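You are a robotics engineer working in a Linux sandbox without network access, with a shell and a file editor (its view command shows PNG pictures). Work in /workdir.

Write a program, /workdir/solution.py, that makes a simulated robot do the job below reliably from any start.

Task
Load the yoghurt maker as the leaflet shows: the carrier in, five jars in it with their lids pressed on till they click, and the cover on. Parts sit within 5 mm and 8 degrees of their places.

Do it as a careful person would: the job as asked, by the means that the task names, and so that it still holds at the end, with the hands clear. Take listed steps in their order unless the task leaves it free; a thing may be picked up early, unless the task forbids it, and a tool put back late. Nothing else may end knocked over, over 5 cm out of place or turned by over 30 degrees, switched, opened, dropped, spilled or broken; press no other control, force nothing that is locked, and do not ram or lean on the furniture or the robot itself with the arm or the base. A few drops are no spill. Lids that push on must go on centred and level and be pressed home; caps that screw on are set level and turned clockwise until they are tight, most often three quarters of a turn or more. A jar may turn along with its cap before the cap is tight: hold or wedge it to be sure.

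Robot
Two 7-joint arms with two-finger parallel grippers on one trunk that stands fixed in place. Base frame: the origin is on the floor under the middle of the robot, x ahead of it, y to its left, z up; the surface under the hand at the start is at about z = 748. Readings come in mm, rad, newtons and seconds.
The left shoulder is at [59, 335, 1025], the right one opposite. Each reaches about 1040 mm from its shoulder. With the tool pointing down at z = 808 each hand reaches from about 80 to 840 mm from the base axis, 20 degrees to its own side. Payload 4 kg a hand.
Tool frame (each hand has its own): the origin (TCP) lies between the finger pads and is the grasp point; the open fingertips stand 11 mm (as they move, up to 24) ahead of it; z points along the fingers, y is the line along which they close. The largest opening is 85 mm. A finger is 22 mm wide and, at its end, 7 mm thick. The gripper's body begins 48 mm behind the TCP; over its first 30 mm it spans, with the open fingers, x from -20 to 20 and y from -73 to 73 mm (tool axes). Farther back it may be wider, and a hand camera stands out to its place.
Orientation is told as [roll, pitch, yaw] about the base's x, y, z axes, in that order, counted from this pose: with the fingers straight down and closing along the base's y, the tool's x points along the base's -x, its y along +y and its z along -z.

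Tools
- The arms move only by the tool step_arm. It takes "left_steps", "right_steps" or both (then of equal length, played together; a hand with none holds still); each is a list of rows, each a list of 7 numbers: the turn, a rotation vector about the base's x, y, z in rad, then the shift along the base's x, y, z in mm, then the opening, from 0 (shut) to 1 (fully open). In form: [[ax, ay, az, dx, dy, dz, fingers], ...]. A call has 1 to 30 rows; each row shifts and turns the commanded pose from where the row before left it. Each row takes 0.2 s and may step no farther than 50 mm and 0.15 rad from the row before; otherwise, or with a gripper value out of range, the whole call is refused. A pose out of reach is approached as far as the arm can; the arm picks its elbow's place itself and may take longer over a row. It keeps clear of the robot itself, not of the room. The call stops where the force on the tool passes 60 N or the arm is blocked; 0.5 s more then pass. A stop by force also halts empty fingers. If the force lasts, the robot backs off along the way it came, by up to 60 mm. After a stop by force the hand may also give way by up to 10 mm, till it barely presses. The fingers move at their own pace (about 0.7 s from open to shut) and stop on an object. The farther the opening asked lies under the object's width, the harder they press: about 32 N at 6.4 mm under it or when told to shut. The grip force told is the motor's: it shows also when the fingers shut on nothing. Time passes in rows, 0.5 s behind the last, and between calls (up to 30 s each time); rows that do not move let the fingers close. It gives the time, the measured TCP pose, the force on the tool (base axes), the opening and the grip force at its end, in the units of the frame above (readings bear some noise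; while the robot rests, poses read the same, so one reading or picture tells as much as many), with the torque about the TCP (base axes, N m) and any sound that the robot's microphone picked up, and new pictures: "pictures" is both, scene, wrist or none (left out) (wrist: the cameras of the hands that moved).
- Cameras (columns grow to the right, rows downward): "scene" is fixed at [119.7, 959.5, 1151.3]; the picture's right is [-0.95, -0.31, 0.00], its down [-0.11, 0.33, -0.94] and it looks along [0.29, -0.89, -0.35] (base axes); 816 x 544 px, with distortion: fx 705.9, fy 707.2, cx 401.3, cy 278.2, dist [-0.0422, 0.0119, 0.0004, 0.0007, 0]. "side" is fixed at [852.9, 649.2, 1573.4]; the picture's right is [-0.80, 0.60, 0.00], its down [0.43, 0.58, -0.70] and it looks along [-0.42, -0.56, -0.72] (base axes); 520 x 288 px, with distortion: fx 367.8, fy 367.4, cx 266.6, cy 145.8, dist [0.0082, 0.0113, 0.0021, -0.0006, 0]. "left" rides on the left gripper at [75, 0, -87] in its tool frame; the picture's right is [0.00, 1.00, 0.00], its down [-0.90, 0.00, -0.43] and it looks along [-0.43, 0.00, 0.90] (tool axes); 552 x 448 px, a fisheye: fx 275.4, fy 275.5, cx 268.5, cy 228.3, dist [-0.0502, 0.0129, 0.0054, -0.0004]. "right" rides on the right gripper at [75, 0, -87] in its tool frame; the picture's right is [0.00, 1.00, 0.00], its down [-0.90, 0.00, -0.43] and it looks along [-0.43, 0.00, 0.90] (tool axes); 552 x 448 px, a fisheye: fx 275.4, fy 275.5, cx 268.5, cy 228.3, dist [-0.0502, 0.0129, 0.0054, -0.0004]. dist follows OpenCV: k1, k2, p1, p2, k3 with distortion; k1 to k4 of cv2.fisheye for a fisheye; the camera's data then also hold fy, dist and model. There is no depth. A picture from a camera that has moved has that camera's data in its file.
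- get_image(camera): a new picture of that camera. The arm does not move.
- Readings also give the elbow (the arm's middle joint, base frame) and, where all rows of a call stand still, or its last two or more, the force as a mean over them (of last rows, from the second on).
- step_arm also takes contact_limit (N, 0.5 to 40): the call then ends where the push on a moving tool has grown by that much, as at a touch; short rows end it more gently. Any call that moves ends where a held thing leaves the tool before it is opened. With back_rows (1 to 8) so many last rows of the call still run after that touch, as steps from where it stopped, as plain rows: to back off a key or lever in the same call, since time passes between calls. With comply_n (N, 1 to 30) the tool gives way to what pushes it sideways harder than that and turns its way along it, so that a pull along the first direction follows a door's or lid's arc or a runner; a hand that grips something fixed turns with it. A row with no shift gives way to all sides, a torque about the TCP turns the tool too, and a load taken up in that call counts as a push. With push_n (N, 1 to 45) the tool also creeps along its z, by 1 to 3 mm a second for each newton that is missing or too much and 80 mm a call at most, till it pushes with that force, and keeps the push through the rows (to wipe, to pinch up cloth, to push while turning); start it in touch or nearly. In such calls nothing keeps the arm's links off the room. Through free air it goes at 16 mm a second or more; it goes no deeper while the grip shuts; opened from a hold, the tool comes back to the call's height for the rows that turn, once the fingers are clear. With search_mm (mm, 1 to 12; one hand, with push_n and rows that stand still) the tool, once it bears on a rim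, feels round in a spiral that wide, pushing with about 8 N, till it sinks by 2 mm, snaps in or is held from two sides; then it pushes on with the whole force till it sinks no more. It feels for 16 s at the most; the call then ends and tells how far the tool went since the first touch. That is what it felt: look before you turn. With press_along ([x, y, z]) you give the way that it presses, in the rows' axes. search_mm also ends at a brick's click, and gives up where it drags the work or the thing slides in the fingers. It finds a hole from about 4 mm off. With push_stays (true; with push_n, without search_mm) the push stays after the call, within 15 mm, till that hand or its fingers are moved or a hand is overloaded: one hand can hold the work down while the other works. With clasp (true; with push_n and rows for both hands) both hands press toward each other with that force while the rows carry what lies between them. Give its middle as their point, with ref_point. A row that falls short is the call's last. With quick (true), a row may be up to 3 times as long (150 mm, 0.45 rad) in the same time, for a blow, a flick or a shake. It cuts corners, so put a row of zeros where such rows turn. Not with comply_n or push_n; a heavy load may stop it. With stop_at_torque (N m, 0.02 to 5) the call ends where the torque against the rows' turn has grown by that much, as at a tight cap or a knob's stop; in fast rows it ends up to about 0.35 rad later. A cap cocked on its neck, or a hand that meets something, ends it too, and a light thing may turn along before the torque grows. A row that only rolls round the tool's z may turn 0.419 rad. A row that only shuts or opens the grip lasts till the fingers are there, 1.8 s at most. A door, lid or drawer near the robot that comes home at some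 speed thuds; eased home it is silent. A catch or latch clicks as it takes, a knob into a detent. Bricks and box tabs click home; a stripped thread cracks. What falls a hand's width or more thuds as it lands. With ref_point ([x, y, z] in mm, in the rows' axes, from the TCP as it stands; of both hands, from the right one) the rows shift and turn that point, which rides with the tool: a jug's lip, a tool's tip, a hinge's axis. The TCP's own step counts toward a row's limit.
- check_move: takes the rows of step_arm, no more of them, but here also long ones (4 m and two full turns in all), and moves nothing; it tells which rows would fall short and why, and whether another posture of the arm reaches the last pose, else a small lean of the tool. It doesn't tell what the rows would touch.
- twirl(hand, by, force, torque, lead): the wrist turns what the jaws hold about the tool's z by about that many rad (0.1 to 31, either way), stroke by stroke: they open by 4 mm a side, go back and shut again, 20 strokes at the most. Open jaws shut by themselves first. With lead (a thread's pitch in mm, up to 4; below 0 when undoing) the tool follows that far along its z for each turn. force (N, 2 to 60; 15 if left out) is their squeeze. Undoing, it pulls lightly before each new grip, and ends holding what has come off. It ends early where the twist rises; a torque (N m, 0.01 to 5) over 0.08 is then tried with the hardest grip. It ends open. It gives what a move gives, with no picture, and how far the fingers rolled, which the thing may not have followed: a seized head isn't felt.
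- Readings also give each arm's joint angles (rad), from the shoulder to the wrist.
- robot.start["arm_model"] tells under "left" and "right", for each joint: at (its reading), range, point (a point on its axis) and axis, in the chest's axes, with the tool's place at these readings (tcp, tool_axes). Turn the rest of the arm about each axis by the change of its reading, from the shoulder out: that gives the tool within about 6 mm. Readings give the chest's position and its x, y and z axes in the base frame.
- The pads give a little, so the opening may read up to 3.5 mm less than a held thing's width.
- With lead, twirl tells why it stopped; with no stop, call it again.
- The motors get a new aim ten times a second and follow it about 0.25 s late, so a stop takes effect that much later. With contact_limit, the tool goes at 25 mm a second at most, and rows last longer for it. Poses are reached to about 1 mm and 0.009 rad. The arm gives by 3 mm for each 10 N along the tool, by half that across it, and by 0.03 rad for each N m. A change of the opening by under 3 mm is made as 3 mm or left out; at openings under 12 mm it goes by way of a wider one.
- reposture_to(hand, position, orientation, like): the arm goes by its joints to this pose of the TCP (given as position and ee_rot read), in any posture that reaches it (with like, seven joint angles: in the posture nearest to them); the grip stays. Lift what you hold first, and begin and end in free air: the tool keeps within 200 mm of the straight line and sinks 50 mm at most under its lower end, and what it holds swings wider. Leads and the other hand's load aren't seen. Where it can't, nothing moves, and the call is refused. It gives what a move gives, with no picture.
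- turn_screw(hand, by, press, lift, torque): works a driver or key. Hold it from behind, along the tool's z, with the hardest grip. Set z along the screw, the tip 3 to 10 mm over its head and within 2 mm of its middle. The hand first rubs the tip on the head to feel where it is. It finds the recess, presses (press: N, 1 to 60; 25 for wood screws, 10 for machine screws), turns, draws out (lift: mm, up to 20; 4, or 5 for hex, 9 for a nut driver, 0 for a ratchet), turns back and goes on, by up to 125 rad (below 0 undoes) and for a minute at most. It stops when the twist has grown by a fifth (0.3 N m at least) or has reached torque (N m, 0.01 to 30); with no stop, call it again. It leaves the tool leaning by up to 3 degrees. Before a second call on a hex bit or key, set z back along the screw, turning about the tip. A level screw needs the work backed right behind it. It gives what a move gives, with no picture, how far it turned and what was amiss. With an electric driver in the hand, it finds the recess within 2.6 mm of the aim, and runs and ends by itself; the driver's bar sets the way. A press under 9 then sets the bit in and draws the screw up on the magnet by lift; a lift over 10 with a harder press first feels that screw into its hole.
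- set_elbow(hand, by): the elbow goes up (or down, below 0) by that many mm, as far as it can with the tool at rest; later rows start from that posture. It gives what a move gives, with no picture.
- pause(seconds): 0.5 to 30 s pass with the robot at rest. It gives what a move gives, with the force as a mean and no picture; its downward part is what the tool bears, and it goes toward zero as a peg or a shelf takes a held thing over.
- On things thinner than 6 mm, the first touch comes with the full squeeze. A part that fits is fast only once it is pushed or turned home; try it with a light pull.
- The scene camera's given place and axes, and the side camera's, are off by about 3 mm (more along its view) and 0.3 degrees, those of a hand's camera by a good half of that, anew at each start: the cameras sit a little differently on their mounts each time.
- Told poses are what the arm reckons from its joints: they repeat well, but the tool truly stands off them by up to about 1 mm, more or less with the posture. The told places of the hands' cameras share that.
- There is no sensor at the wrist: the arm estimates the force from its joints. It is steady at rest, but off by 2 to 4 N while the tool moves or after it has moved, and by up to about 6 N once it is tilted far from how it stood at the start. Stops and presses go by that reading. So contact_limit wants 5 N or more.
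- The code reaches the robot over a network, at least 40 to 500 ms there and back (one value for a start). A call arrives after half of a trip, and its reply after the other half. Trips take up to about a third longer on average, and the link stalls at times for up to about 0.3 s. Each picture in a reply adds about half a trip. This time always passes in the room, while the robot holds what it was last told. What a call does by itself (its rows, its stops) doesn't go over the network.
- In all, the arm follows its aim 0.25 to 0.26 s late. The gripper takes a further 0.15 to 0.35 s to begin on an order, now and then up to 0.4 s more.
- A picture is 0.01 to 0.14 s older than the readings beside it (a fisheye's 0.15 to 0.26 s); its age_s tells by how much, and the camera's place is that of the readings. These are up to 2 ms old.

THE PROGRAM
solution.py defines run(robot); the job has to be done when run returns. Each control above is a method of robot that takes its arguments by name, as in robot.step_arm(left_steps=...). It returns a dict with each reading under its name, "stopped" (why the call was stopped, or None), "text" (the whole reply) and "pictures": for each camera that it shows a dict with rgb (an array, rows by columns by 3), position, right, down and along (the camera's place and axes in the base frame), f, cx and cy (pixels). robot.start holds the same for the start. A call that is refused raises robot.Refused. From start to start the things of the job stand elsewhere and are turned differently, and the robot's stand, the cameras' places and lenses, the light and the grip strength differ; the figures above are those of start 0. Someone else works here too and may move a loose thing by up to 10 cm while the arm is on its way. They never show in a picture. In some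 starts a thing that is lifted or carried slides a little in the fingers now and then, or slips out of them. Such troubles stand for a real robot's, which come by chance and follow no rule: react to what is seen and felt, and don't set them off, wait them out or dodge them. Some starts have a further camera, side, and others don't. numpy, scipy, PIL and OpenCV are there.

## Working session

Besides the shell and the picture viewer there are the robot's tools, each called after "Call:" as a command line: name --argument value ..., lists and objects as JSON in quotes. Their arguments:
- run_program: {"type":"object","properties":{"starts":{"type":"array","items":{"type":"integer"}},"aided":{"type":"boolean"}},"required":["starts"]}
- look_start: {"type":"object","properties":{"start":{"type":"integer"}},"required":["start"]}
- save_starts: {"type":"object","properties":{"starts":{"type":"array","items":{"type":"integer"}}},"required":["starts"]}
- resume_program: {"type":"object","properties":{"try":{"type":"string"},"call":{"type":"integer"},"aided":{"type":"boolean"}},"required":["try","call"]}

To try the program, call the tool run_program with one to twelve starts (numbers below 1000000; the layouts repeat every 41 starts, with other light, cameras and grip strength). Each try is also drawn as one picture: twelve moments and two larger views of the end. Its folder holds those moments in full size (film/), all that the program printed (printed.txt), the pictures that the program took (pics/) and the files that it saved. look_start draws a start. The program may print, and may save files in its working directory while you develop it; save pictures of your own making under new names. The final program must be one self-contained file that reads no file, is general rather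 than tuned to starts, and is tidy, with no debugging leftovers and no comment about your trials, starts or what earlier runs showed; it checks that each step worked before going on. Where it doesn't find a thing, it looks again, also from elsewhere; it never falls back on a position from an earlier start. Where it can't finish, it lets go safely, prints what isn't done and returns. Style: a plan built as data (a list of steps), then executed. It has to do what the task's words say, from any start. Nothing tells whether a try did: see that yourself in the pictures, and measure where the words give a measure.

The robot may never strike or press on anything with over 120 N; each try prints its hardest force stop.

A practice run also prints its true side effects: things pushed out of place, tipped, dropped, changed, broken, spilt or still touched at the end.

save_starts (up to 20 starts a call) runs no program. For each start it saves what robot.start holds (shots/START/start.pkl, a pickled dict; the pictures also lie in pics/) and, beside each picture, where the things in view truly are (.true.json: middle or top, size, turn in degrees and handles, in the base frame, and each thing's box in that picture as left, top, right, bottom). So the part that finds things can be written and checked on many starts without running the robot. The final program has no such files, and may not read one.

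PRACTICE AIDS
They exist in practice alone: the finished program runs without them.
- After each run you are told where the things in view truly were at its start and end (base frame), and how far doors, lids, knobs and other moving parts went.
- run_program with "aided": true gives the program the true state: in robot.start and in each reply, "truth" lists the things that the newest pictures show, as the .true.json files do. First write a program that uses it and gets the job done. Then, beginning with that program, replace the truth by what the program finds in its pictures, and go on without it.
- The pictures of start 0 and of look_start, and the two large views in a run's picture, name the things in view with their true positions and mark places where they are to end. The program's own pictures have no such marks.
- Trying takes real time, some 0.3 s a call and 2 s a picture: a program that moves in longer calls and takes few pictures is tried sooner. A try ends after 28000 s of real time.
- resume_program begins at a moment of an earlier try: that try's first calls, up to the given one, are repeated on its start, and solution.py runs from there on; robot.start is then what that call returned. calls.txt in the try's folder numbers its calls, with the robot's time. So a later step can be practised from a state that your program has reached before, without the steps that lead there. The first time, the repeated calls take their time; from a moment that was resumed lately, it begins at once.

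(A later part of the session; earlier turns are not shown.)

```bash
cd /workdir && cat dev/p2_vision.py
```

```text
# ---------------------------------------------------------------- pictures


class View:
    """A picture of a hand camera: its lens, and layers that tell how purple or pale it is."""

    def __init__(self, picture, tool, gap, mount):
        self.tool, self.gap, self.eye = tool, gap, tool.world(mount)
        self.axes = np.array([picture[k] for k in ("right", "down", "along")], float)
        self.focal = np.array([picture["f"], picture["fy"]])
        self.centre = np.array([picture["cx"], picture["cy"]]) - 0.5
        self.distortion = np.append(picture["dist"][::-1], 1.0)
        self.rgb = cv2.GaussianBlur(np.asarray(picture["rgb"], np.float32), (0, 0), 0.6)
        red, green, blue = np.moveaxis(self.rgb, -1, 0)
        purple = (red + blue - 2 * green) / (red + green + blue + 25)
        self.layers = {"purple": np.clip(purple / 0.33, -0.1, 1.2),
                       "pale": (np.minimum(green, blue) - red / 2) / 90,
                       "yellow": (green - blue) / 70,
                       "light": np.log(green + 15)}
        rows, columns = np.indices(red.shape)
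        self.clear = np.uint8(np.hypot(columns - self.centre[0], rows - self.centre[1]) < 281)
        for block in finger_blocks(round(gap)):
            self.hide(tool.world(block), margin=4)

    def project(self, points):
        q = (points - self.eye) @ self.axes.T
        off = np.hypot(q[..., 0], q[..., 1]) + 1e-9
        angle = np.minimum(np.arctan2(off, q[..., 2]), 1.5)
        bent = angle * np.polyval(self.distortion, angle ** 2)
        return q[..., :2] * (bent / off)[..., None] * self.focal + self.centre

    def hide(self, points, margin):
        """Leaves out the part of the picture that these points enclose."""
        hull = cv2.convexHull(np.int32(np.round(self.project(points))))
        cv2.fillPoly(self.clear, [hull], 0)
        cv2.polylines(self.clear, [hull], True, 0, 2 * margin)

    def without(self, things):
        """This view, but for the parts of it that these things cover."""
        view = copy(self)
        view.clear = self.clear.copy()
        for thing in things:
            for radius, _, top in thing.shape.solid:
                ends = [circle(thing.at(height), thing.axis, radius, 24) for height in (0, top)]
                view.hide(np.concatenate(ends), margin=2)
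        return view

    def colours(self, pixels):
        return cv2.remap(self.rgb, np.float32(pixels), None, cv2.INTER_LINEAR)

    def read(self, layer, pixels):
        """The layer at these pixels; nan where they are hidden."""
        where = [pixels[..., 1], pixels[..., 0]]
        values = ndimage.map_coordinates(self.layers[layer], where, order=1)
        return np.where(ndimage.map_coordinates(self.clear, where, order=0) > 0, values, np.nan)


def circle(centre, axis, radius, count):
    angles = np.arange(count) * 2 * np.pi / count
    return centre + radius * bearing(angles) @ upright_to(axis).T


def polyline(corners, count):
    """Evenly spaced points along the lines that join the corners."""
    knots = np.append(0, np.cumsum(np.linalg.norm(np.diff(corners, axis=0), axis=1)))
    along = (np.arange(count) + 0.5) * knots[-1] / count
    return np.stack([np.interp(along, knots, column) for column in np.transpose(corners)], -1)


def silhouette(thing, radius, low, high, eye, count):
    """Points in order round the outline of a cylinder on the thing's axis, as seen from the eye."""
    height = (eye - thing.foot) @ thing.axis
    out = eye - thing.at(height)
    near_end, far_end = (high, low) if height > (low + high) / 2 else (low, high)
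    if np.linalg.norm(out) < 1.02 * radius:
        return circle(thing.at(near_end), thing.axis, radius, count)
    toward = unit(out)
    side = np.cross(thing.axis, toward)
    graze = np.arccos(radius / np.linalg.norm(out))
    back = graze if low < height < high else 2 * np.pi - graze
    angles = np.array([-graze, graze, graze, -graze if low < height < high else back, -graze])
    heights = np.array([far_end, far_end, near_end, near_end, far_end], float)
    lengths = [2 * graze * radius, high - low, abs(angles[3] - graze) * radius, high - low]
    knots = np.append(0, np.cumsum(lengths))
    along = (np.arange(count) + 0.5) * knots[-1] / count
    angle = np.where(along > knots[3], -graze, np.interp(along, knots, angles))[:, None]
    return (thing.foot + np.interp(along, knots, heights)[:, None] * thing.axis
            + radius * (np.cos(angle) * toward + np.sin(angle) * side))


def bore(centre, axis, eye, count=40):
    """Points round the opening that a hole of the carrier shows to the eye."""
    rim = circle(centre, axis, HOLE_RADIUS, count)
    wall_shows = np.sum((eye - rim) * (rim - centre), -1) < 0
    return rim + np.where(wall_shows, 0, SHAPES["carrier"].outline[2])[:, None] * axis


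def contours(thing, eye):
    """What a thing shows of itself, as (points, layer, sense).

    The sense is 1 where the layer is high inside the contour, -1 outside it and 0 on it.
    """
    if thing.kind == "board":
        corners = np.array([(1, 1), (-1, 1), (-1, -1), (1, -1), (1, 1)]) * BOARD_SIZE / 2
        rim = polyline(np.column_stack([corners, np.zeros(5)]), 160)
        return [(thing.foot + rim @ turn(thing.yaw * UP).T, "yellow", 1)]
    radius = thing.shape.outline[0]
    outline = silhouette(thing, *thing.shape.outline, eye, 120 if radius > 50 else 64)
    found = [(outline, thing.shape.colour, 1)]
    if thing.kind == "carrier":
        level = upright_to(thing.axis)
        found += [(bore(thing.foot + level @ (hole - thing.foot), thing.axis, eye), "purple", -1)
                  for hole in thing.holes()]
    if thing.kind == "cover":
        found.append((circle(thing.at(COVER_RIM[1]), thing.axis, COVER_RIM[0], 120), "purple", 0))
    return found


TAPS = np.arange(-6, 7) / 2
STEP = -TAPS * np.exp(-TAPS ** 2 / 3)
STEP /= STEP[:6].sum()
RIDGE = np.exp(-TAPS ** 2 / 2) - np.exp(-TAPS ** 2 / 2).mean()
RIDGE /= RIDGE.clip(0).sum()


def edges(view, layer, points, sense, reach):
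    """Looks across a contour for its edge, so many pixels to either side.

    Gives for each point its outward normal, the edge's offset and strength (0 to 1), and the
    length of contour that the point stands for (0 where it is hidden).
    """
    pixels = view.project(points)
    tangent = (np.roll(pixels, -1, 0) - np.roll(pixels, 1, 0)) / 2
    normals = unit(tangent[:, ::-1] * [1, -1])
    normals *= np.sign(np.sum(normals * (pixels - pixels.mean(0))))
    steps = np.arange(-2 * reach - 9, 2 * reach + 10) / 2
    probes = pixels[:, None] + steps[:, None] * normals[:, None]
    response = ndimage.correlate1d(view.read(layer, probes), sense * STEP if sense else 2 * RIDGE, axis=1)
    length = np.linalg.norm(tangent, axis=1) * np.isfinite(response[:, len(steps) // 2])
    response = np.nan_to_num(response).clip(0)
    sharpness = response
    if sense:       # the layer tells which edge is meant, the plain colours where exactly it lies
        response = ndimage.maximum_filter1d(response, 5, axis=1)
        sharpness = np.linalg.norm(ndimage.correlate1d(view.colours(probes), STEP, axis=1), axis=-1)
    before, here, after = sharpness[:, 7:-9], sharpness[:, 8:-8], sharpness[:, 9:-7]
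    response, steps = response[:, 8:-8], steps[8:-8]
    merit = ((here >= before) & (here >= after)) * np.sqrt(here) * response.clip(0, 0.5)
    best = np.arange(len(points)), np.argmax(merit * np.exp(-0.5 * (steps / reach) ** 2), 1)
    between = (before - after)[best] / (2 * np.minimum((before - 2 * here + after)[best], -1e-6))
    strength = np.clip((response[best] - 0.04) / 0.2, 0, 1) * (merit[best] > 0)
    return normals, steps[best[1]] + 0.5 * between.clip(-0.5, 0.5), strength, length


# How far each of x, y, z and the turns about them may be off before a fit; 0 holds it fixed.
SHIFTING = (30, 30, 0, 0, 0, 0)
SLIDING = (30, 30, 0, 0, 0, 0.3)
LEVEL = (30, 30, 30, 0, 0, 0.3)
LOOSE = (30, 30, 30, 0.5, 0.5, 0.5)


def fit(thing, views, freedom, reaches=(8, 5, 3, 2, 2), shows=contours):
    """The thing, moved so that its contours lie on the edges in these views."""
    freedom, moved = np.array(freedom, float), np.zeros(6)
    for reach in (*reaches, 2):
        rows, offsets, weights, lengths = [], [], [], []
        for view in views:
            for points, layer, sense in shows(thing, view.eye):
                normals, offset, strength, length = edges(view, layer, points, sense, reach)
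                swing = np.cross(np.eye(3)[:, None], points - thing.middle) / 100
                nudges = np.concatenate([np.eye(3)[:, None] + 0 * points, swing])
                slopes = np.sum((view.project(points + nudges) - view.project(points)) * normals, -1)
                rows.append(slopes.T * [1, 1, 1, 100, 100, 100])
                offsets.append(offset)
                weights.append(strength * length)
                lengths.append(length)
        if not rows:
            return replace(thing, support=0.0)
        rows, offsets, weights = np.concatenate(rows) * freedom, np.concatenate(offsets), np.concatenate(weights)
        step = np.zeros(6)
        for scale in (reach, reach / 2, reach / 3, reach / 3):
            trust = 0.2 * weights / (1 + ((offsets - rows @ step) / scale) ** 2) ** 2
            step = np.linalg.solve(rows.T * trust @ rows + np.eye(6), rows.T * trust @ offsets - moved)
        support = weights @ np.exp(-0.5 * (offsets - rows @ step) ** 2) / (np.concatenate(lengths).sum() + 15)
        moved += step
        shift, spin = np.split(step * freedom, 2)
        axis = turn(spin) @ thing.axis
        foot = thing.middle + shift + turn(spin) @ (thing.foot - thing.middle)
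        thing = replace(thing, foot=foot, axis=axis, yaw=thing.yaw + spin[2], support=support)
    return thing


def facing(thing, views, limit=radians(52)):
    """The views that look down on the thing steeply enough and have its middle clear."""
    return [v for v in views if unit(v.eye - thing.middle)[2] > np.cos(limit)
            and np.isfinite(v.read("pale", v.project(thing.middle[None])))[0]]


# ---------------------------------------------------------------- finding things

EDGE_ZONE = (-42, 8)    # how far inside the board a thing may be that its edge props up
SEEN, SEEN_AGAIN = 0.45, 0.25   # the support from which a thing counts as found, or as still there
CELL = 3.0
AREA = np.stack(np.meshgrid(np.arange(210, 920, CELL), np.arange(-720, 820, CELL), indexing="ij"), -1)


def plan_view(views, layer, z):
    """The layer as a map of the level z over AREA, averaged over the views; nan where unseen."""
    points = np.dstack([AREA, np.full(AREA.shape[:2], z)])
    total, count = np.zeros(AREA.shape[:2]), np.zeros(AREA.shape[:2])
    for view in views:
        values = view.read(layer, view.project(points))
        weight = np.clip(unit(view.eye - points)[..., 2] - 0.55, 0, 1) * np.isfinite(values)
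        total += np.nan_to_num(values) * weight
        count += weight
    return np.where(count > 0.02, total / (count + 1e-9), np.nan)


def local_mean(image, kernel):
    """For each cell of a map, the mean over the kernel laid round it."""
    kernel = np.float32(kernel)
    seen = cv2.filter2D(np.float32(np.isfinite(image)), -1, kernel)
    return cv2.filter2D(np.float32(np.nan_to_num(image)), -1, kernel) / np.maximum(seen, 0.6 * kernel.sum())


def ring_mean(image, inner, outer):
    size = int(outer / CELL) + 1
    radius = np.hypot(*np.mgrid[-size:size + 1, -size:size + 1]) * CELL
    return local_mean(image, (radius >= inner) & (radius <= outer))


def find_board(views):
    """The board, which is yellower than the table round it."""
    image = np.nan_to_num(plan_view(views, "yellow", BOARD))
    image /= np.percentile(image, 94)
    size = np.int32(BOARD_SIZE / CELL)
    score = ndimage.uniform_filter(np.clip(image - 0.6, 0, 0.3), size, mode="constant") ** 2
    for axis, way in ((0, 1), (0, -1), (1, 1), (1, -1)):
        inner, outer = np.roll(image, -4 * way, axis), np.roll(image, 4 * way, axis)
        edge = np.clip(inner - outer - 0.04, 0, 0.15) * (inner > 0.55)
        edge = ndimage.uniform_filter(edge, (5, size[1]) if axis == 0 else (size[0], 5))
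        score *= np.roll(edge, way * size[axis] // 2, axis) + 0.005
    middle = at_height(AREA.reshape(-1, 2)[score.argmax()], BOARD)
    fits = [fit(Thing("board", middle, yaw=yaw), views, (10, 10, 0, 0, 0, 0.05)) for yaw in (-0.03, 0.03)]
    return max(fits, key=lambda t: t.support)


def likely_places(kind, views, most):
    """Places where a map of the views looks like a thing of this kind, the likeliest first."""
    radius, low, high = SHAPES[kind].outline
    level = BOARD + {"base": 54, "jar": 22, "lid": 5}.get(kind, (low + high) / 2)
    image = plan_view(views, SHAPES[kind].colour, level)
    body = (radius - 12, radius - 2) if kind == "base" else (0, 0.85 * radius)
    score = ring_mean(image, *body) - ring_mean(image, radius + 4, radius + 14)
    if kind == "cover":
        image = plan_view(views, "purple", BOARD + COVER_RIM[1])
        rim = ring_mean(image, COVER_RIM[0] - 4, COVER_RIM[0] + 4) - ring_mean(image, 85, 97)
        score = np.minimum(score, 8 * rim)
    peaks = (score == ndimage.maximum_filter(score, int(max(radius, 30) / CELL))) & (score > 0.12)
    return [at_height(p, BOARD) for p in AREA[peaks][np.argsort(-score[peaks])[:most]]]


def hole_yaw(carrier, views):
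    """The direction of one of the carrier's holes, from the rhythm of purple round its ring."""
    angles = np.linspace(0, 2 * np.pi, 120, endpoint=False)
    ring = carrier.at(2) + HOLE_RING * bearing(angles)
    values = np.array([v.read("purple", v.project(ring)) for v in views]).reshape(-1, len(angles))
    return float(np.angle(np.nansum((0.4 - values) * np.exp(5j * angles))) / 5)


def label_yaw(base, views):
    """The direction of the purple label on the base's wall; None unless both its ends show."""
    outward = bearing(np.radians(np.arange(360)))
    wall = base.foot + 108 * outward[:, None] + np.arange(16, 44, 3)[:, None] * UP
    total, count = np.zeros(360), np.zeros(360)
    for view in views:
        values = view.read("purple", view.project(wall)).max(1).clip(0, 0.6)
        squarely = np.sum(unit(view.eye - wall[:, 0]) * outward, -1)
        weight = np.clip(squarely - 0.12, 0, 1) ** 2 * np.isfinite(values)
        total += np.nan_to_num(values) * weight
        count += weight
    profile = np.where(count > 0, total / (count + 1e-12), np.nan)
    rise = np.mean([np.roll(profile, -i) - np.roll(profile, i) for i in range(1, 5)], 0)
    ends = np.nan_to_num([np.roll(rise, LABEL_HALF), -np.roll(rise, -LABEL_HALF)])
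    best = ends.prod(0).clip(0) * (ends[0] > 0)
    return wrap(radians(best.argmax())) if ends[:, best.argmax()].min() > 0.18 else None


def mouth_first(jar, views):
    """The lying jar, with its axis toward the end at which the glass neck pales the wood."""
    across = unit(np.cross(UP, jar.axis))

    def paleness(toward):
        spots = np.array([jar.middle + a * toward + b * across
                          for a in (30, 33, 36) for b in (-12, -6, 0, 6, 12)])
        pale = [v.read("pale", v.project(spots)) for v in views if (v.eye - spots[0]) @ toward > -40]
        pale = np.ravel(pale)[np.isfinite(np.ravel(pale))]
        return np.median(pale) if len(pale) else np.nan

    if not paleness(jar.axis) < paleness(-jar.axis):
        return jar
    return replace(jar, foot=2 * jar.middle - jar.foot, axis=-jar.axis)


def settled(thing, views, board):
    """The fitted jar or lid, brought to rest on the board or the table where it is near that."""
    margin = inside(board, thing.middle)
    on_edge = EDGE_ZONE[0] < margin < EDGE_ZONE[1]
    level = BOARD if margin > 0 and not (on_edge and thing.tilt > radians(8)) else TABLE
    if abs(thing.bottom - level) > 12:
        return thing
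    if thing.tilt < radians(8 if on_edge else 20):
        stood = replace(thing, foot=at_height(thing.middle, level), axis=UP.copy())
    else:
        stood = replace(thing, foot=thing.foot + (level - thing.bottom) * UP)
    return fit(stood, views, SHIFTING, (3, 2))


def identify(kind, place, views, board):
    """The best fit of a thing of this kind near the place, however it stands or lies."""
    guess = Thing(kind, place)
    views = facing(guess, views)
    if kind == "carrier":
        guess.yaw = hole_yaw(guess, views)
    if kind in ("base", "carrier", "cover"):
        return fit(guess, views, SLIDING)
    level = fit(guess, views, (30, 30, 3, 0, 0, 0), (8, 5))
    starts = [level]
    if EDGE_ZONE[0] < inside(board, level.middle) < EDGE_ZONE[1]:
        nudges = bearing(board.yaw + np.arange(4) * np.pi / 2)
        downhill = nudges[np.argmin(inside(board, level.middle + nudges))]
        for tilt in np.radians([0, 14, 22]):
            foot = at_height(level.middle, TABLE + level.radius * np.sin(tilt))
            propped = Thing(kind, foot, np.cos(tilt) * UP + np.sin(tilt) * downhill)
            propped.foot += at_height(level.middle - propped.middle, 0)
            starts.append(fit(propped, views, SHIFTING, (5, 3)))
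    found = max([fit(t, views, LOOSE, (4, 3, 2)) for t in starts], key=lambda t: t.support)
    if kind == "jar":
        middle = at_height(found.middle, (BOARD if inside(board, found.middle) > 0 else TABLE) + 27)
        lying = [fit(Thing(kind, middle - 30 * axis, axis), views, (30, 30, 1, 0, 0, 0.5), (6, 4, 3, 2))
                 for axis in bearing(np.radians([0, 45, 90, 135]))]
        found = max([found] + lying, key=lambda t: t.support)
    if found.lying:
        slid = [replace(found, foot=found.foot + by * found.axis) for by in (-12, -6, 0, 6, 12)]
        found = max([fit(t, views, (30, 30, 1, 0, 0, 0.5), (4, 3, 2)) for t in slid], key=lambda t: t.support)
    return settled(mouth_first(found, views) if found.lying else found, views, board)


def find(kind, count, views, board, others):
    """Up to so many things of this kind that rest on the board or table, apart from the others."""
    candidates = [identify(kind, p, views, board) for p in likely_places(kind, views, 2 * count + 2)]
    found = []
    for thing in sorted(candidates, key=lambda t: -t.support):
        crowded = any(apart(thing.middle, o.middle) < o.radius + 15 for o in others + found)
        resting = TABLE - 3 < thing.bottom < BOARD + 3 and behind(board, thing.middle) < 30
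        if thing.support > SEEN and resting and not crowded:
            found.append(thing)
    return found[:count]


def camera_mount(pictures, tool):
    """Where a hand's camera truly sits in the tool's frame, from how it sees the open pads."""
    blend = dict(pictures[-1], rgb=np.mean([p["rgb"] for p in pictures], 0))
    view = View(blend, tool, OPEN, CAMERA)
    view.clear[:] = 1
    half, tip = OPEN / 2, fingertip(OPEN)
    face = polyline([(11, half, tip), (-11, half, tip), (-11, half, tip - 30),
                     (11, half + 1.3, tip - 30), (11, half + 1.3, tip)], 64)

    def pads(marker, _eye):
        return [(marker.foot + face * [1, side, 1] @ tool.axes.T, "light", -1) for side in (1, -1)]

    seen = fit(Thing("lid", tool.place), [view], (5, 5, 5, 0, 0, 0), (6, 4, 3, 2, 2), pads)
    return CAMERA - tool.local(seen.foot) if seen.support > 0.4 else tool.local(blend["position"])
```

```bash
cd /workdir && cat dev/p3_motion.py
```

```text
# ---------------------------------------------------------------- the arms

class Surprise(Exception):
    """Something is not as a step expects it."""


TRAVEL = 876.0                  # hand and load stay above this height between places
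WRIST = np.array([0.0, 0.0, -309.5])
REACH = (300, 700)              # least and greatest distance of the wrist from the shoulder
REST_PLACE, REST_HEADING = (400, 560, 1040), 0.58                 # of the left hand
REST_JOINTS = [-0.58, 0.3, 0.0, 1.6, 0.0, 1.1, 0.0]
TOLD_AXES = np.diag([-1.0, 1.0, -1.0])                            # at a told orientation of zero
STILL = np.zeros(6)


def rows_between(start, end, pace):
    """Turns and shifts that lead from one pose to the other; the camera never swings round behind."""
    headings = heading_of(start.axes), heading_of(end.axes)
    first, last = (turn(-heading * UP) @ pose.axes for heading, pose in zip(headings, (start, end)))
    tip, swing = Rotation.from_matrix(last @ first.T).as_rotvec(), headings[1] - headings[0]
    shift = end.place - start.place
    count = int(max(np.linalg.norm(shift) / pace, (abs(swing) + np.linalg.norm(tip)) / 0.14)) + 1
    axes = Rotation.from_matrix([turn((headings[0] + share * swing) * UP) @ turn(share * tip) @ first
                                 for share in np.linspace(0, 1, count + 1)])
    return [np.append(spin, shift / count) for spin in (axes[1:] * axes[:-1].inv()).as_rotvec()]


class Arm:
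    """One arm with its hand, its camera and the thing that it holds."""

    def __init__(self, robot, hand):
        self.robot, self.hand, self.side = robot, hand, 1 if hand == "left" else -1
        chest = Pose(np.array(robot.start["chest position"]), np.transpose(robot.start["chest axes"]))
        self.shoulder = chest.world(robot.start["arm_model"][hand]["point"][1])
        self.mount, self.opening, self.altitude = CAMERA, OPEN, TRAVEL
        self.load, self.heard, self.resting = None, "", False
        self.note(robot.start)

    def note(self, reply):
        """Takes over the readings of a reply."""
        axes = Rotation.from_euler("xyz", reply[self.hand + "_ee_rot"]).as_matrix() @ TOLD_AXES
        pose = Pose(np.array(reply[self.hand + "_position"]), axes)
        if self.load:
            self.load = carried(self.load, self.pose, pose)
        self.pose, self.gap = pose, reply[self.hand + "_finger_gap"]
        self.heard += str(reply.get("heard", ""))
        if self.load and self.gap < self.load.shape.width - 8:
            self.load = None
            raise Surprise("it slipped out of the fingers")

    def step(self, moves, **options):
        """Plays these turns and shifts; tells whether they ran to their end."""
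        self.resting = False
        for first in range(0, len(moves), 30):
            rows = [[*map(float, move), self.opening / OPEN] for move in moves[first:first + 30]]
            reply = self.robot.step_arm(**{self.hand + "_steps": rows}, **options)
            self.note(reply)
            if reply["stopped"]:
                return False
        return True

    def set_gap(self, opening):
        if opening != self.opening:
            self.opening = opening
            self.step([STILL])

    def move(self, pose):
        """Goes straight to the pose, through free air."""
        for _ in range(3):
            if not self.step(rows_between(self.pose, pose, 30 if self.load else 45) + [STILL]):
                raise Surprise("the arm was stopped on its way")
            askew = Rotation.from_matrix(self.pose.axes @ pose.axes.T).magnitude()
            if np.linalg.norm(self.pose.place - pose.place) < 2.5 and askew < 0.02:
                return
        raise Surprise("the arm does not get there")

    def feel(self, shift, force, pace):
        """Goes slowly by this shift or till it touches something; gives the way that is left."""
        target = self.pose.shifted(shift)
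        for _ in range(4):
            before = self.pose.place
            free = self.step(rows_between(self.pose, target, pace), contact_limit=force)
            if free or np.linalg.norm(self.pose.place - before) < 2:
                break
        return np.linalg.norm(target.place - self.pose.place)

    def aloft(self, pose):
        """The pose, raised as far as hand and load need to pass over everything."""
        lift = self.altitude - pose.world(hand_points(round(self.gap)))[:, 2].min()
        if self.load:
            lift = max(lift, TRAVEL - carried(self.load, self.pose, pose).bottom)
        return pose.shifted(max(lift, 0) * UP)

    def rise(self):
        if self.aloft(self.pose).place[2] > self.pose.place[2] + 4:
            self.move(self.aloft(self.pose))

    def travel(self, pose):
        """Goes over the things to the pose, or to above it where it is low."""
        self.rise()
        self.move(self.aloft(pose))

    def rest(self):
        """Takes the hand out of the other's way, and the arm into its usual posture."""
        if not self.resting:
            place = np.multiply(REST_PLACE, [1.0, self.side, 1.0])
            told = Rotation.from_matrix(attitude(self.side * REST_HEADING, 0) @ TOLD_AXES).as_euler("xyz")
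            self.rise()
            if self.pose.place[2] < place[2] - 50:
                halfway = at_height((self.pose.place + place) / 2, place[2])
                self.step(rows_between(self.pose, Pose(halfway, self.pose.axes), 45))
            self.note(self.robot.reposture_to(
                hand=self.hand, position=place.tolist(), orientation=told.tolist(), like=REST_JOINTS))
            self.resting = True

    def ease(self, pose):
        """How comfortably the arm reaches the pose: above 0 where it does."""
        wrist = pose.world(WRIST) - self.shoulder
        stretch, twist = np.linalg.norm(wrist), abs(heading_of(pose.axes) - azimuth(wrist))
        from_trunk = pose.place[0] - max(220, 120 - self.side * pose.place[1])
        return min(stretch - REACH[0], REACH[1] - stretch, from_trunk, 50 * (2.2 - twist)) / 3

    def picture(self):
        return self.robot.get_image(camera=self.hand)["pictures"][self.hand]

    def look(self):
        return View(self.picture(), self.pose, self.gap, self.mount)

    def pose_with_eye(self, eye, axes):
        return Pose(eye - axes @ self.mount, axes)

    def look_down(self, point, axes):
        """A view from right above the point, with open fingers."""
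        self.rise()
        self.set_gap(OPEN)
        self.travel(self.pose_with_eye(point, axes))
        return self.look()

    def scan(self, poses):
        """Views from these poses, which also tell how the camera sits on the hand."""
        self.set_gap(OPEN)
        shots = []
        for pose in poses:
            self.travel(pose)
            shots.append((self.picture(), self.pose))
        self.mount = camera_mount([picture for picture, _ in shots], self.pose)
        self.open_view = View(*shots[-1], OPEN, self.mount)
        return [View(picture, pose, OPEN, self.mount) for picture, pose in shots]

    def share_in_view(self, pose, points):
        """The share of these points that the camera would see past the open fingers."""
        view = self.open_view
        return np.mean(np.isfinite(view.read("pale", view.project(view.tool.world(pose.local(points))))))
```

```bash
cd /workdir && cat dev/p4_task.py
```

```text
# ---------------------------------------------------------------- choosing grips

LEANS = np.radians([10, 18, 26, 32, 38])
LYING_LEANS = np.radians([62, 70])
HEADINGS = np.radians(np.arange(0, 360, 12))
AMPLE = 14.0                    # room beyond this counts for nothing
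TAKE_SLACK, GIVE_SLACK = 16, 9  # how much wider than the thing the fingers open


@dataclass
class Transfer:
    """How an arm takes a thing, and how it gives it up."""
    arm: Arm
    thing: Thing
    goal: Thing
    lean: float
    take: float
    give: float
    merit: float


def room(points, things, board):
    """How much room these points of a hand have; below 0 where they hit something."""
    floor = np.where(inside(board, points) > -4, BOARD, TABLE)
    if np.min(points[:, 2] - floor) < 1:
        return -1.0
    leaflet = np.min((points[:, 2] - TABLE) / 2 - behind(board, points))
    return min(clearance(points, things), leaflet + 5, AMPLE)


def best_transfer(arms, leans, thing, takes, goal, gives):
    """The best of the transfers that two tables of merit, by arm, lean and heading, allow."""
    takes, gives = takes[..., :, None], gives[..., None, :]
    merit = np.minimum(takes, gives)
    if thing.kind == "carrier":
        merit = np.where(np.abs(wrap(HEADINGS[:, None] - HEADINGS, HOLE_PITCH)) < 0.01, merit, -np.inf)
    liking = merit + 0.1 * (takes + gives) - 5 * np.abs(leans - radians(18))[:, None, None] + 10 * (merit > 1)
    arm, lean, take, give = best = np.unravel_index(liking.argmax(), liking.shape)
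    return Transfer(arms[arm], thing, goal, leans[lean], HEADINGS[take], HEADINGS[give], merit[best])


# ---------------------------------------------------------------- the job

COUNT = {"carrier": 1, "cover": 1, "jar": 5, "lid": 5}
RESTS_ON = {"carrier": "base", "jar": "carrier", "lid": "jar", "cover": "base"}
STATIONS = [[(380, 450), (380, 130), (600, 130), (600, 450)],       # of the left hand
            [(680, 290), (490, 290), (300, 600), (520, 620), (490, 0)]]
NUDGES = [np.zeros(3), *(2.5 * bearing(np.radians([0, 180, 60, 240, 120, 300])))]


class Job:
    """What is known of the things on the table, and the skills that load them."""

    def __init__(self, robot):
        self.arms = [Arm(robot, hand) for hand in HANDS]
        self.board = None
        self.loose = []         # things that are still to be loaded
        self.parts = {}         # the base and what is in it, by kind and number
        self.order = None       # the carrier's holes, the farthest first

    @property
    def base(self):
        return self.parts["base", 0]

    def things(self):
        return self.loose + list(self.parts.values())

    def use(self, arm):
        for other in self.arms:
            if other is not arm:
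                other.rest()
        return arm

    def rest(self):
        self.use(None)

    def in_machine(self, thing):
        return apart(thing.middle, self.base.foot) < self.base.radius

    def awkward(self, thing):
        """Whether it is tilted, or stands so near the board's edge that it may be."""
        on_edge = EDGE_ZONE[0] < inside(self.board, thing.middle) < EDGE_ZONE[1]
        return thing.tilt > 0.01 or on_edge

    def goal(self, kind, number):
        """Where this thing belongs, going by what it is to rest on."""
        under = self.under(kind, number)
        place = under.holes()[self.order[number]] if kind == "jar" else under.foot
        return Thing(kind, at_height(place, self.base.foot[2] + SEAT[kind]), yaw=self.base.yaw)

    def under(self, kind, number):
        return self.parts[RESTS_ON[kind], number if kind == "lid" else 0]

    # ------------------------------------------------------------ looking

    def survey(self):
        """Finds the board, the base and the loose things; looks from further places if some are missing."""
        self.rest()
        views = []
        for stations in STATIONS:
            for arm in self.arms:
                poses = [Pose(np.array([x, arm.side * y, 1040.0]), attitude(0, radians(8))) for x, y in stations]
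                views += self.use(arm).scan([pose for pose in poses if arm.ease(pose) > 0])
            if self.take_stock(views):
                break
        if not self.parts:
            raise Surprise("the base is not in sight")

    def take_stock(self, views):
        """Notes what these views show; tells whether that is all there should be."""
        self.board = find_board(views)
        bases = find("base", 1, views, self.board, [])
        if not bases:
            return False
        shift = bases[0].foot - self.parts.setdefault(("base", 0), bases[0]).foot
        self.loose = [thing for thing in self.loose if self.in_machine(thing)]
        for thing in self.things():
            thing.foot = thing.foot + shift
        views = [view.without([t for t in self.things() if t.kind in ("jar", "lid")]) for view in views]
        for kind, count in COUNT.items():
            missing = count - sum(thing.kind == kind for thing in self.things())
            if missing:
                self.loose += find(kind, missing, views, self.board, self.things())
        return len(self.things()) == 1 + sum(COUNT.values())

    def views_from(self, eyes, points):
        """Views of these points, from those of the places that a camera can be brought to."""
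        for eye in eyes:
            options = []
            for arm, heading, lean in product(self.arms, HEADINGS[::2], np.radians([0, 15, 30, 45])):
                pose = arm.aloft(arm.pose_with_eye(eye, attitude(heading, lean)))
                if arm.ease(pose) > 2 and room(pose.world(hand_points(OPEN)), [], self.board) >= AMPLE:
                    liking = arm.share_in_view(pose, points) + min(arm.ease(pose), 30) / 400 - arm.resting / 10
                    options.append((liking, arm, pose))
            if options:
                _, arm, pose = max(options, key=lambda option: option[0])
                try:
                    self.use(arm).set_gap(OPEN)
                    arm.travel(pose)
                    yield arm.look()
                except Surprise:
                    arm.rest()

    def read_label(self):
        """Looks at the base's wall from one side after another, till its label shows."""
        base, views = self.base, []
        for radius, angle in product((260, 200), np.radians([155, -155, 100, -100, 45, -45, 0])):
            eye = at_height(base.foot + radius * bearing(angle), 1000)
            wall = base.at(30) + base.radius * bearing(angle + np.radians(np.arange(-60, 61, 10)))
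            views += [view.without([t for t in self.loose if t.kind == "jar"]) for view in self.views_from([eye], wall)]
            yaw = label_yaw(base, views)
            if yaw is not None:
                base.yaw = yaw
                self.order = np.argsort([-hole[0] for hole in base.holes()])
                return
        raise Surprise("the base's label is not in sight")

    def confirm(self, thing, view, within):
        """Puts the thing where the view shows it, which has to be this near to where it was thought."""
        top = thing.at(thing.shape.outline[2])[2]
        nearer = [t for t in self.things() if t is not thing and t.kind in ("jar", "lid") and t.top > top + 1]
        seen = fit(thing, [view.without(nearer)], SLIDING if thing.kind == "carrier" else SHIFTING)
        if seen.support < SEEN_AGAIN or apart(seen.foot, thing.foot) > within:
            raise Surprise(f"the {thing.kind} is not where it was")
        thing.foot, thing.yaw = seen.foot, seen.yaw

    def examine(self, thing):
        """Learns from close views how a jar or lid stands or lies."""
        eyes = at_height(thing.middle, 990) + 110 * bearing(np.radians([90, 0, -90, 180]))
        views = list(self.views_from(eyes, circle(thing.middle, UP, 45, 12)))
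        seen = identify(thing.kind, at_height(thing.middle, BOARD), views, self.board)
        if seen.support < SEEN:
            raise Surprise(f"the {thing.kind} is not where it was")
        thing.foot, thing.axis, thing.yaw = seen.foot, seen.axis, azimuth(seen.axis)

    # ------------------------------------------------------------ planning

    def holds(self, thing, leans, gone=None):
        """The merit of holding the thing where it is, by arm, lean and heading; below 0 it won't do."""
        near = [t for t in self.things() if t is not gone and 10 < apart(t.middle, thing.middle) < 400]
        hand = np.concatenate([hand_points(round(thing.shape.width + slack)) for slack in (0, TAKE_SLACK)])
        table = np.full((len(self.arms), len(leans), len(HEADINGS)), -np.inf)
        for (i, lean), (j, heading) in product(enumerate(leans), enumerate(HEADINGS)):
            pose = grip_pose(thing, heading, lean)
            high = pose.shifted((TRAVEL - thing.bottom) * UP)
            above = Pose(at_height(thing.foot - pose.axes @ CAMERA, TRAVEL + 15), pose.axes)
            ease = np.array([min(map(arm.ease, (pose, high, above))) for arm in self.arms])
            if ease.max() > 0:
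                table[:, i, j] = np.minimum(ease, room(pose.world(hand), near, self.board)) + ease / 50
        return table

    def spots(self, thing):
        """Free places on the board for the thing, the nearest first."""
        grid = np.stack(np.meshgrid(np.arange(-120, 121, 40), np.arange(-360, 361, 60), [0]), -1).reshape(-1, 3)
        others = [t for t in self.things() if t is not thing]
        free = [place for place in self.board.foot + grid @ turn(self.board.yaw * UP).T
                if inside(self.board, place) > thing.radius
                and all(apart(place, t.middle) > thing.radius + t.radius + 20 for t in others)]
        return [Thing(thing.kind, place) for place in sorted(free, key=lambda p: apart(p, thing.middle))]

    def choose(self, goal):
        """The best way to bring a loose thing to the goal; it may first have to stand elsewhere."""
        gives = self.holds(goal, LEANS)
        for _ in range(3):
            waiting = [thing for thing in self.loose if thing.kind == goal.kind]
            waiting = [thing for thing in waiting if self.in_machine(thing)] or waiting
            if not waiting:
                raise Surprise(f"no {goal.kind} is in sight")
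            transfers = [best_transfer(self.arms, LEANS, thing, self.holds(thing, LEANS), goal, gives)
                         for thing in waiting if not self.awkward(thing)]
            if any(transfer.merit > 2 for transfer in transfers):
                return max(transfers, key=lambda transfer: transfer.merit)
            if not any(self.stand_anew(thing, goal, gives) for thing in sorted(waiting, key=lambda t: t.tilt)):
                break
        raise Surprise(f"there is no way to hold the {goal.kind}")

    def stand_anew(self, thing, goal, gives):
        """Stands the thing on a free place from which it can go to its goal; tells whether it could."""
        if self.awkward(thing) and thing.kind in ("jar", "lid"):
            self.examine(thing)
        leans = LYING_LEANS if thing.lying else LEANS
        takes, options = self.holds(thing, leans), []
        for spot in self.spots(thing) if takes.max() > 0 else []:
            first = best_transfer(self.arms, leans, thing, takes, spot, self.holds(spot, leans, thing))
            second = best_transfer(self.arms, LEANS, spot, self.holds(spot, LEANS, thing), goal, gives)
            options.append((min(first.merit, second.merit), first))
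            if options[-1][0] > min(takes.max(), gives.max(), AMPLE) - 4:
                break
        merit, transfer = max(options, key=lambda option: option[0], default=(0, None))
        if merit > 0:
            self.rest()
            self.take(transfer)
            self.set_down(transfer.arm, grip_pose(transfer.goal, transfer.give, transfer.lean), transfer.goal)
        return merit > 0

    # ------------------------------------------------------------ handling

    def take(self, transfer):
        """Grips the thing and lifts it."""
        arm, thing, width = self.use(transfer.arm), transfer.thing, transfer.thing.shape.width

        def grip():
            return grip_pose(thing, transfer.take, transfer.lean)

        across = grip().axes[:, 1]
        way = unit(UP - across[2] * across)
        way *= (TRAVEL - thing.bottom - thing.shape.tips + 4) / way[2]
        arm.set_gap(OPEN)
        arm.travel(grip().shifted(way))
        self.confirm(thing, arm.look(), 15)
        arm.set_gap(width + TAKE_SLACK)
        arm.move(grip().shifted(way))
        if arm.feel(grip().place - arm.pose.place, 10, 5) > 3:
            raise Surprise(f"something is in the way of the {thing.kind}")
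        self.confirm(thing, arm.look(), 7)
        arm.move(grip())
        arm.set_gap(0)
        if abs(arm.gap - width) > 4:
            arm.set_gap(width + TAKE_SLACK)
            raise Surprise(f"the fingers did not get the {thing.kind}")
        self.loose.remove(thing)
        arm.load = replace(thing, foot=thing.foot + ((arm.pose.place - grip().place) @ across) * across)
        arm.held = transfer
        arm.rise()

    def let_go(self, arm):
        load, arm.load = arm.load, None
        for other in self.arms:
            other.altitude = max(other.altitude, load.top + 18)
        arm.set_gap(load.shape.width + GIVE_SLACK)
        arm.rise()

    def set_down(self, arm, pose, spot):
        """Stands the held thing on a free place."""
        arm.travel(pose)
        arm.feel(spot.foot - arm.load.foot + 15 * UP, 10, 5)
        arm.feel(spot.foot - arm.load.foot - 8 * UP, 7, 2)
        self.loose.append(Thing(spot.kind, at_height(arm.load.foot, spot.foot[2]), yaw=arm.load.yaw))
        self.let_go(arm)

    def seat(self, transfer, goal):
        """Lowers the held thing into its place, feeling round for it where it sits on a rim."""
        arm = transfer.arm
        arm.travel(grip_pose(goal, transfer.give, transfer.lean))
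        arm.look()
        for nudge in NUDGES:
            arm.feel(goal.foot + nudge + 28 * UP - arm.load.foot, 10, 5)
            arm.move(arm.pose.shifted(at_height(goal.foot + nudge - arm.load.foot, 0)))
            arm.feel((goal.foot[2] - 6 - arm.load.foot[2]) * UP, 7, 2)
            if arm.load.foot[2] < goal.foot[2] + 4:
                self.let_go(arm)
                return
            arm.move(arm.pose.shifted(8 * UP))
        raise Surprise(f"the {goal.kind} does not go into its place")

    def press(self, arm, lid, axes):
        """Presses the lid with shut fingers; tells whether it clicked."""
        edge = np.array([-11, 0, fingertip(0)])
        top = at_height(lid.foot, lid.top)
        arm.set_gap(0)
        arm.travel(Pose(top - axes @ edge, axes))
        arm.feel(top - 5 * UP - arm.pose.world(edge), 7, 2)
        inward = unit(at_height(arm.shoulder - top, 0))
        for force in (24, 30, 38):
            if "snap" not in arm.heard:
                arm.step([STILL] * 5, push_n=force, press_along=unit(inward / 4 - UP).tolist())
        arm.rise()
        return "snap" in arm.heard

    def load(self, kind, number):
        """Brings one thing to its place and checks that it sits there."""
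        transfer = self.choose(self.goal(kind, number))
        arm = transfer.arm
        self.rest()
        axes = grip_pose(transfer.goal, transfer.give, transfer.lean).axes
        self.confirm(self.under(kind, number), arm.look_down(transfer.goal.foot, axes), 10)
        goal = self.goal(kind, number)
        self.take(transfer)
        arm.heard = ""
        self.seat(transfer, goal)
        placed = replace(goal)
        self.loose.append(placed)
        view = arm.look_down(goal.foot, axes)
        if kind != "lid":
            self.confirm(placed, view, 12)
        elif not np.mean(view.read("purple", view.project(circle(goal.at(15), UP, 18, 24))) > 0.3) > 0.8:
            raise Surprise("the lid does not cover its jar")
        elif not self.press(arm, placed, axes):
            raise Surprise("the lid does not click")
        if apart(placed.foot, goal.foot) > 4 or abs(placed.yaw - goal.yaw) > radians(3):
            raise Surprise(f"the {kind} sits askew")
        self.loose.remove(placed)
        self.parts[kind, number] = placed

    def free_hands(self):
        """Puts down what a hand holds, and takes the hands away."""
        for arm in self.arms:
            if arm.load:
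                arm.rise()
                lean, index = np.array([arm.held.lean]), self.arms.index(arm)
                for spot in self.spots(arm.held.thing):
                    merits = self.holds(spot, lean)[index, 0]
                    if merits.max() > 5:
                        self.set_down(arm, grip_pose(spot, HEADINGS[merits.argmax()], lean[0]), spot)
                        break
            arm.rest()


# ---------------------------------------------------------------- the plan

PLAN = [
    ("find the base's label", Job.read_label, ()),
    ("carrier in", Job.load, ("carrier", 0)),
    *[(f"jar {number + 1} in", Job.load, ("jar", number)) for number in range(5)],
    *[(f"lid {number + 1} pressed on", Job.load, ("lid", number)) for number in range(5)],
    ("cover on", Job.load, ("cover", 0)),
]
ATTEMPTS = 5


def run(robot):
    job, lost = Job(robot), True
    for index, (name, action, arguments) in enumerate(PLAN):
        for _ in range(ATTEMPTS):
            try:
                if lost:
                    job.free_hands()
                    job.survey()
                action(job, *arguments)
                lost = False
                break
            except (Surprise, robot.Refused) as why:
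                print(f"{name}: {why}")
                lost = True
        else:
            print("Not done:", "; ".join(step[0] for step in PLAN[index:]))
            break
    job.free_hands()
```

```bash
cd /workdir && cat dev/dbg.py; cat dev/show.py
```

```text
# ---- development wrapper ----
import pickle, sys, time, traceback
_H=dict(base=58,carrier=50,jar=68,lid=15,cover=81)
_out=open('dev.txt','w')
def _log(*a): print(*a,file=_out,flush=True)
def _f(v,n=1): return '['+' '.join(f'{x:.{n}f}' for x in np.ravel(v))+']'
class _Rec:
    def __init__(s,r):
        s._r=r; s.start=r.start; s.Refused=r.Refused; s.log=[]; s.n=0; s.truth=[]; s.job=None
        s.state={k:v for k,v in r.start.items() if k not in('pictures','truth','arm_model','text')}; s._pics(r.start)
    def _pics(s,r):
        for c,p in (r.get('pictures') or {}).items():
            s.truth=r.get('truth') or []
            arm=[a for a in s.job.arms if a.hand==c] if s.job else []
            stack=[f.name for f in traceback.extract_stack() if not f.name.startswith('_')][-6:]
            s.log.append(dict(cam=c,pic={k:v for k,v in p.items() if k!='rgb'},state=dict(s.state),truth=s.truth,note='/'.join(stack),call=s.n,
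                mount=arm[0].mount if arm else None, load=dict(vars(arm[0].load)) if arm and arm[0].load else None,
                things=[dict(vars(t)) for t in s.job.things()] if s.job else []))
    def __getattr__(s,name):
        f=getattr(s._r,name)
        def _call(*a,**k):
            r=f(*a,**k); s.n+=1
            if 'left_position' in r:
                s.state={k:v for k,v in r.items() if k not in('pictures','truth','text')}
                h='left' if 'left_steps' in k or k.get('hand')=='left' else 'right'
                o={a:b for a,b in k.items() if a in('contact_limit','push_n','search_mm')}
                st=(r['stopped'] or '').replace('the force on the tool changed by as much as was asked','CONTACT').split('; the commanded')[0]
                _log(f"    #{s.n} t{r['clock']:.0f} {name[:4]} {h[0]} n{len(k.get(h+'_steps',[]))} {o or ''} {_f(r[h+'_position'])} F{_f(r[h+'_ft_force'],0)} gap {r[h+'_finger_gap']} q{_f(r[h+'_joint angles'])} {st} {r.get('heard','')}")
            s._pics(r); return r
        return _call
def _err(t,truth):
    c=t.at(_H[t.kind]/2); T=[x for x in truth if x['name'].endswith(t.kind)]
    if not T: return 'no truth'
    x=min(T,key=lambda x:np.linalg.norm(c-x['centre']))
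    s=f"err {_f(c-x['centre'])} tilt {np.degrees(t.tilt):.0f}/{x['tilt']}"
    if t.kind=='carrier': s+=f" yaw {np.degrees(wrap(t.yaw-radians(x['yaw']-90),HOLE_PITCH)):.1f}"
    if t.kind=='base': s+=f" yaw {np.degrees(wrap(t.yaw-radians(x['yaw']-90))):.1f}"
    return s
_run=run
def run(robot):
    R=_Rec(robot)
    def hook(cls,name,pre=None,post=None):
        f=getattr(cls,name)
        def _g(*a,**k):
            if pre: pre(*a)
            try: r=f(*a,**k)
            except Surprise as e:
                _log(f'  !! {name}: {e}'); raise
            if post: post(r,*a)
            return r
        setattr(cls,name,_g); return _g
    hook(Job,'__init__',post=lambda r,j,*a:setattr(R,'job',j))
    def stock(r,j,*a):
        T=[t for e in R.log[-18:] for t in e['truth']]
        for t in j.things(): _log(f'  stock {t.kind} {_f(t.foot,0)} s{t.support:.2f}',_err(t,T))
    hook(Job,'take_stock',post=stock)
    hook(Job,'take',pre=lambda j,t:_log(f' take {t.thing.kind} {t.arm.hand} lean {np.degrees(t.lean):.0f} take {np.degrees(wrap(t.take+t.thing.yaw)):.0f} give {np.degrees(wrap(t.give+t.goal.yaw)):.0f} merit {t.merit:.1f} from {_f(t.thing.foot,0)} to {_f(t.goal.foot,0)}'))
    hook(Job,'examine',post=lambda r,j,t:_log('  examined',t.kind,_f(t.axis,2),_err(t,R.truth)))
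    hook(Job,'let_go',pre=lambda j,a:_log('  let go at',_f(a.load.foot)))
    for n in('seat','press','set_down','free_hands','load'): hook(Job,n,pre=lambda *a,n=n:_log(' '+n))
    g=globals(); f0=g['fit']
    def _fit(thing,views,*a,**k):
        r=f0(thing,views,*a,**k); who=sys._getframe(1).f_code.co_name
        if who in vars(Job) or who in vars(Arm): _log(f"  fit {who}<{sys._getframe(2).f_code.co_name} {thing.kind} pic{len(R.log)-1} s{r.support:.2f} moved {_f(r.foot-thing.foot)}",_err(r,R.truth))
        return r
    g['fit']=_fit
    def looked(v,arm):
        if arm.load: _log(f'  inhand pic{len(R.log)-1} {arm.load.kind}',_err(arm.load,R.truth))
    hook(Arm,'look',post=looked); hook(Arm,'move'); hook(Arm,'note')
    for i,(name,action,args) in enumerate(PLAN):
        def _act(j,*a,name=name,action=action):
            _log('STEP',name,f'#{R.n}'); action(j,*a)
            if action.__name__=='read_label': _log('  label',_err(j.base,[t for e in R.log for t in e['truth']]))
        PLAN[i]=(name,_act,args)
    try: _run(R)
    finally: pickle.dump(R.log,open('log.pkl','wb'))
from ev import *
def view_of(e): return mkview(e,e['mount'] if e['mount'] is not None else CAMERA)
def things_of(e): return [Thing(**d) for d in e['things']]+([Thing(**e['load'])] if e['load'] else [])
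if __name__=='__main__':
    run=sys.argv[1]; E=entries(run if '/' in run else 'runs/'+run); ims=[]; names=[]
    for i in map(int,sys.argv[2:]):
        e=E[i]; v=view_of(e); z=2 if len(sys.argv)<7 else 1
        im=draw(v,[t for t in things_of(e) if apart(t.middle,v.eye)<200] if not os.environ.get('PLAIN') else [],z=z)
        if not os.environ.get('PLAIN'):
            c,_=cv2.findContours(cv2.resize(v.clear,None,fx=z,fy=z),cv2.RETR_LIST,cv2.CHAIN_APPROX_NONE); cv2.drawContours(im,c,-1,(255,0,0),1)
        ims.append(im); names.append(f"{i} {e['note'][-40:]}")
    mont(ims,names,2 if len(ims)<5 else 3,'v/s.png',0.75 if z==2 and len(ims)>1 else 1)
```

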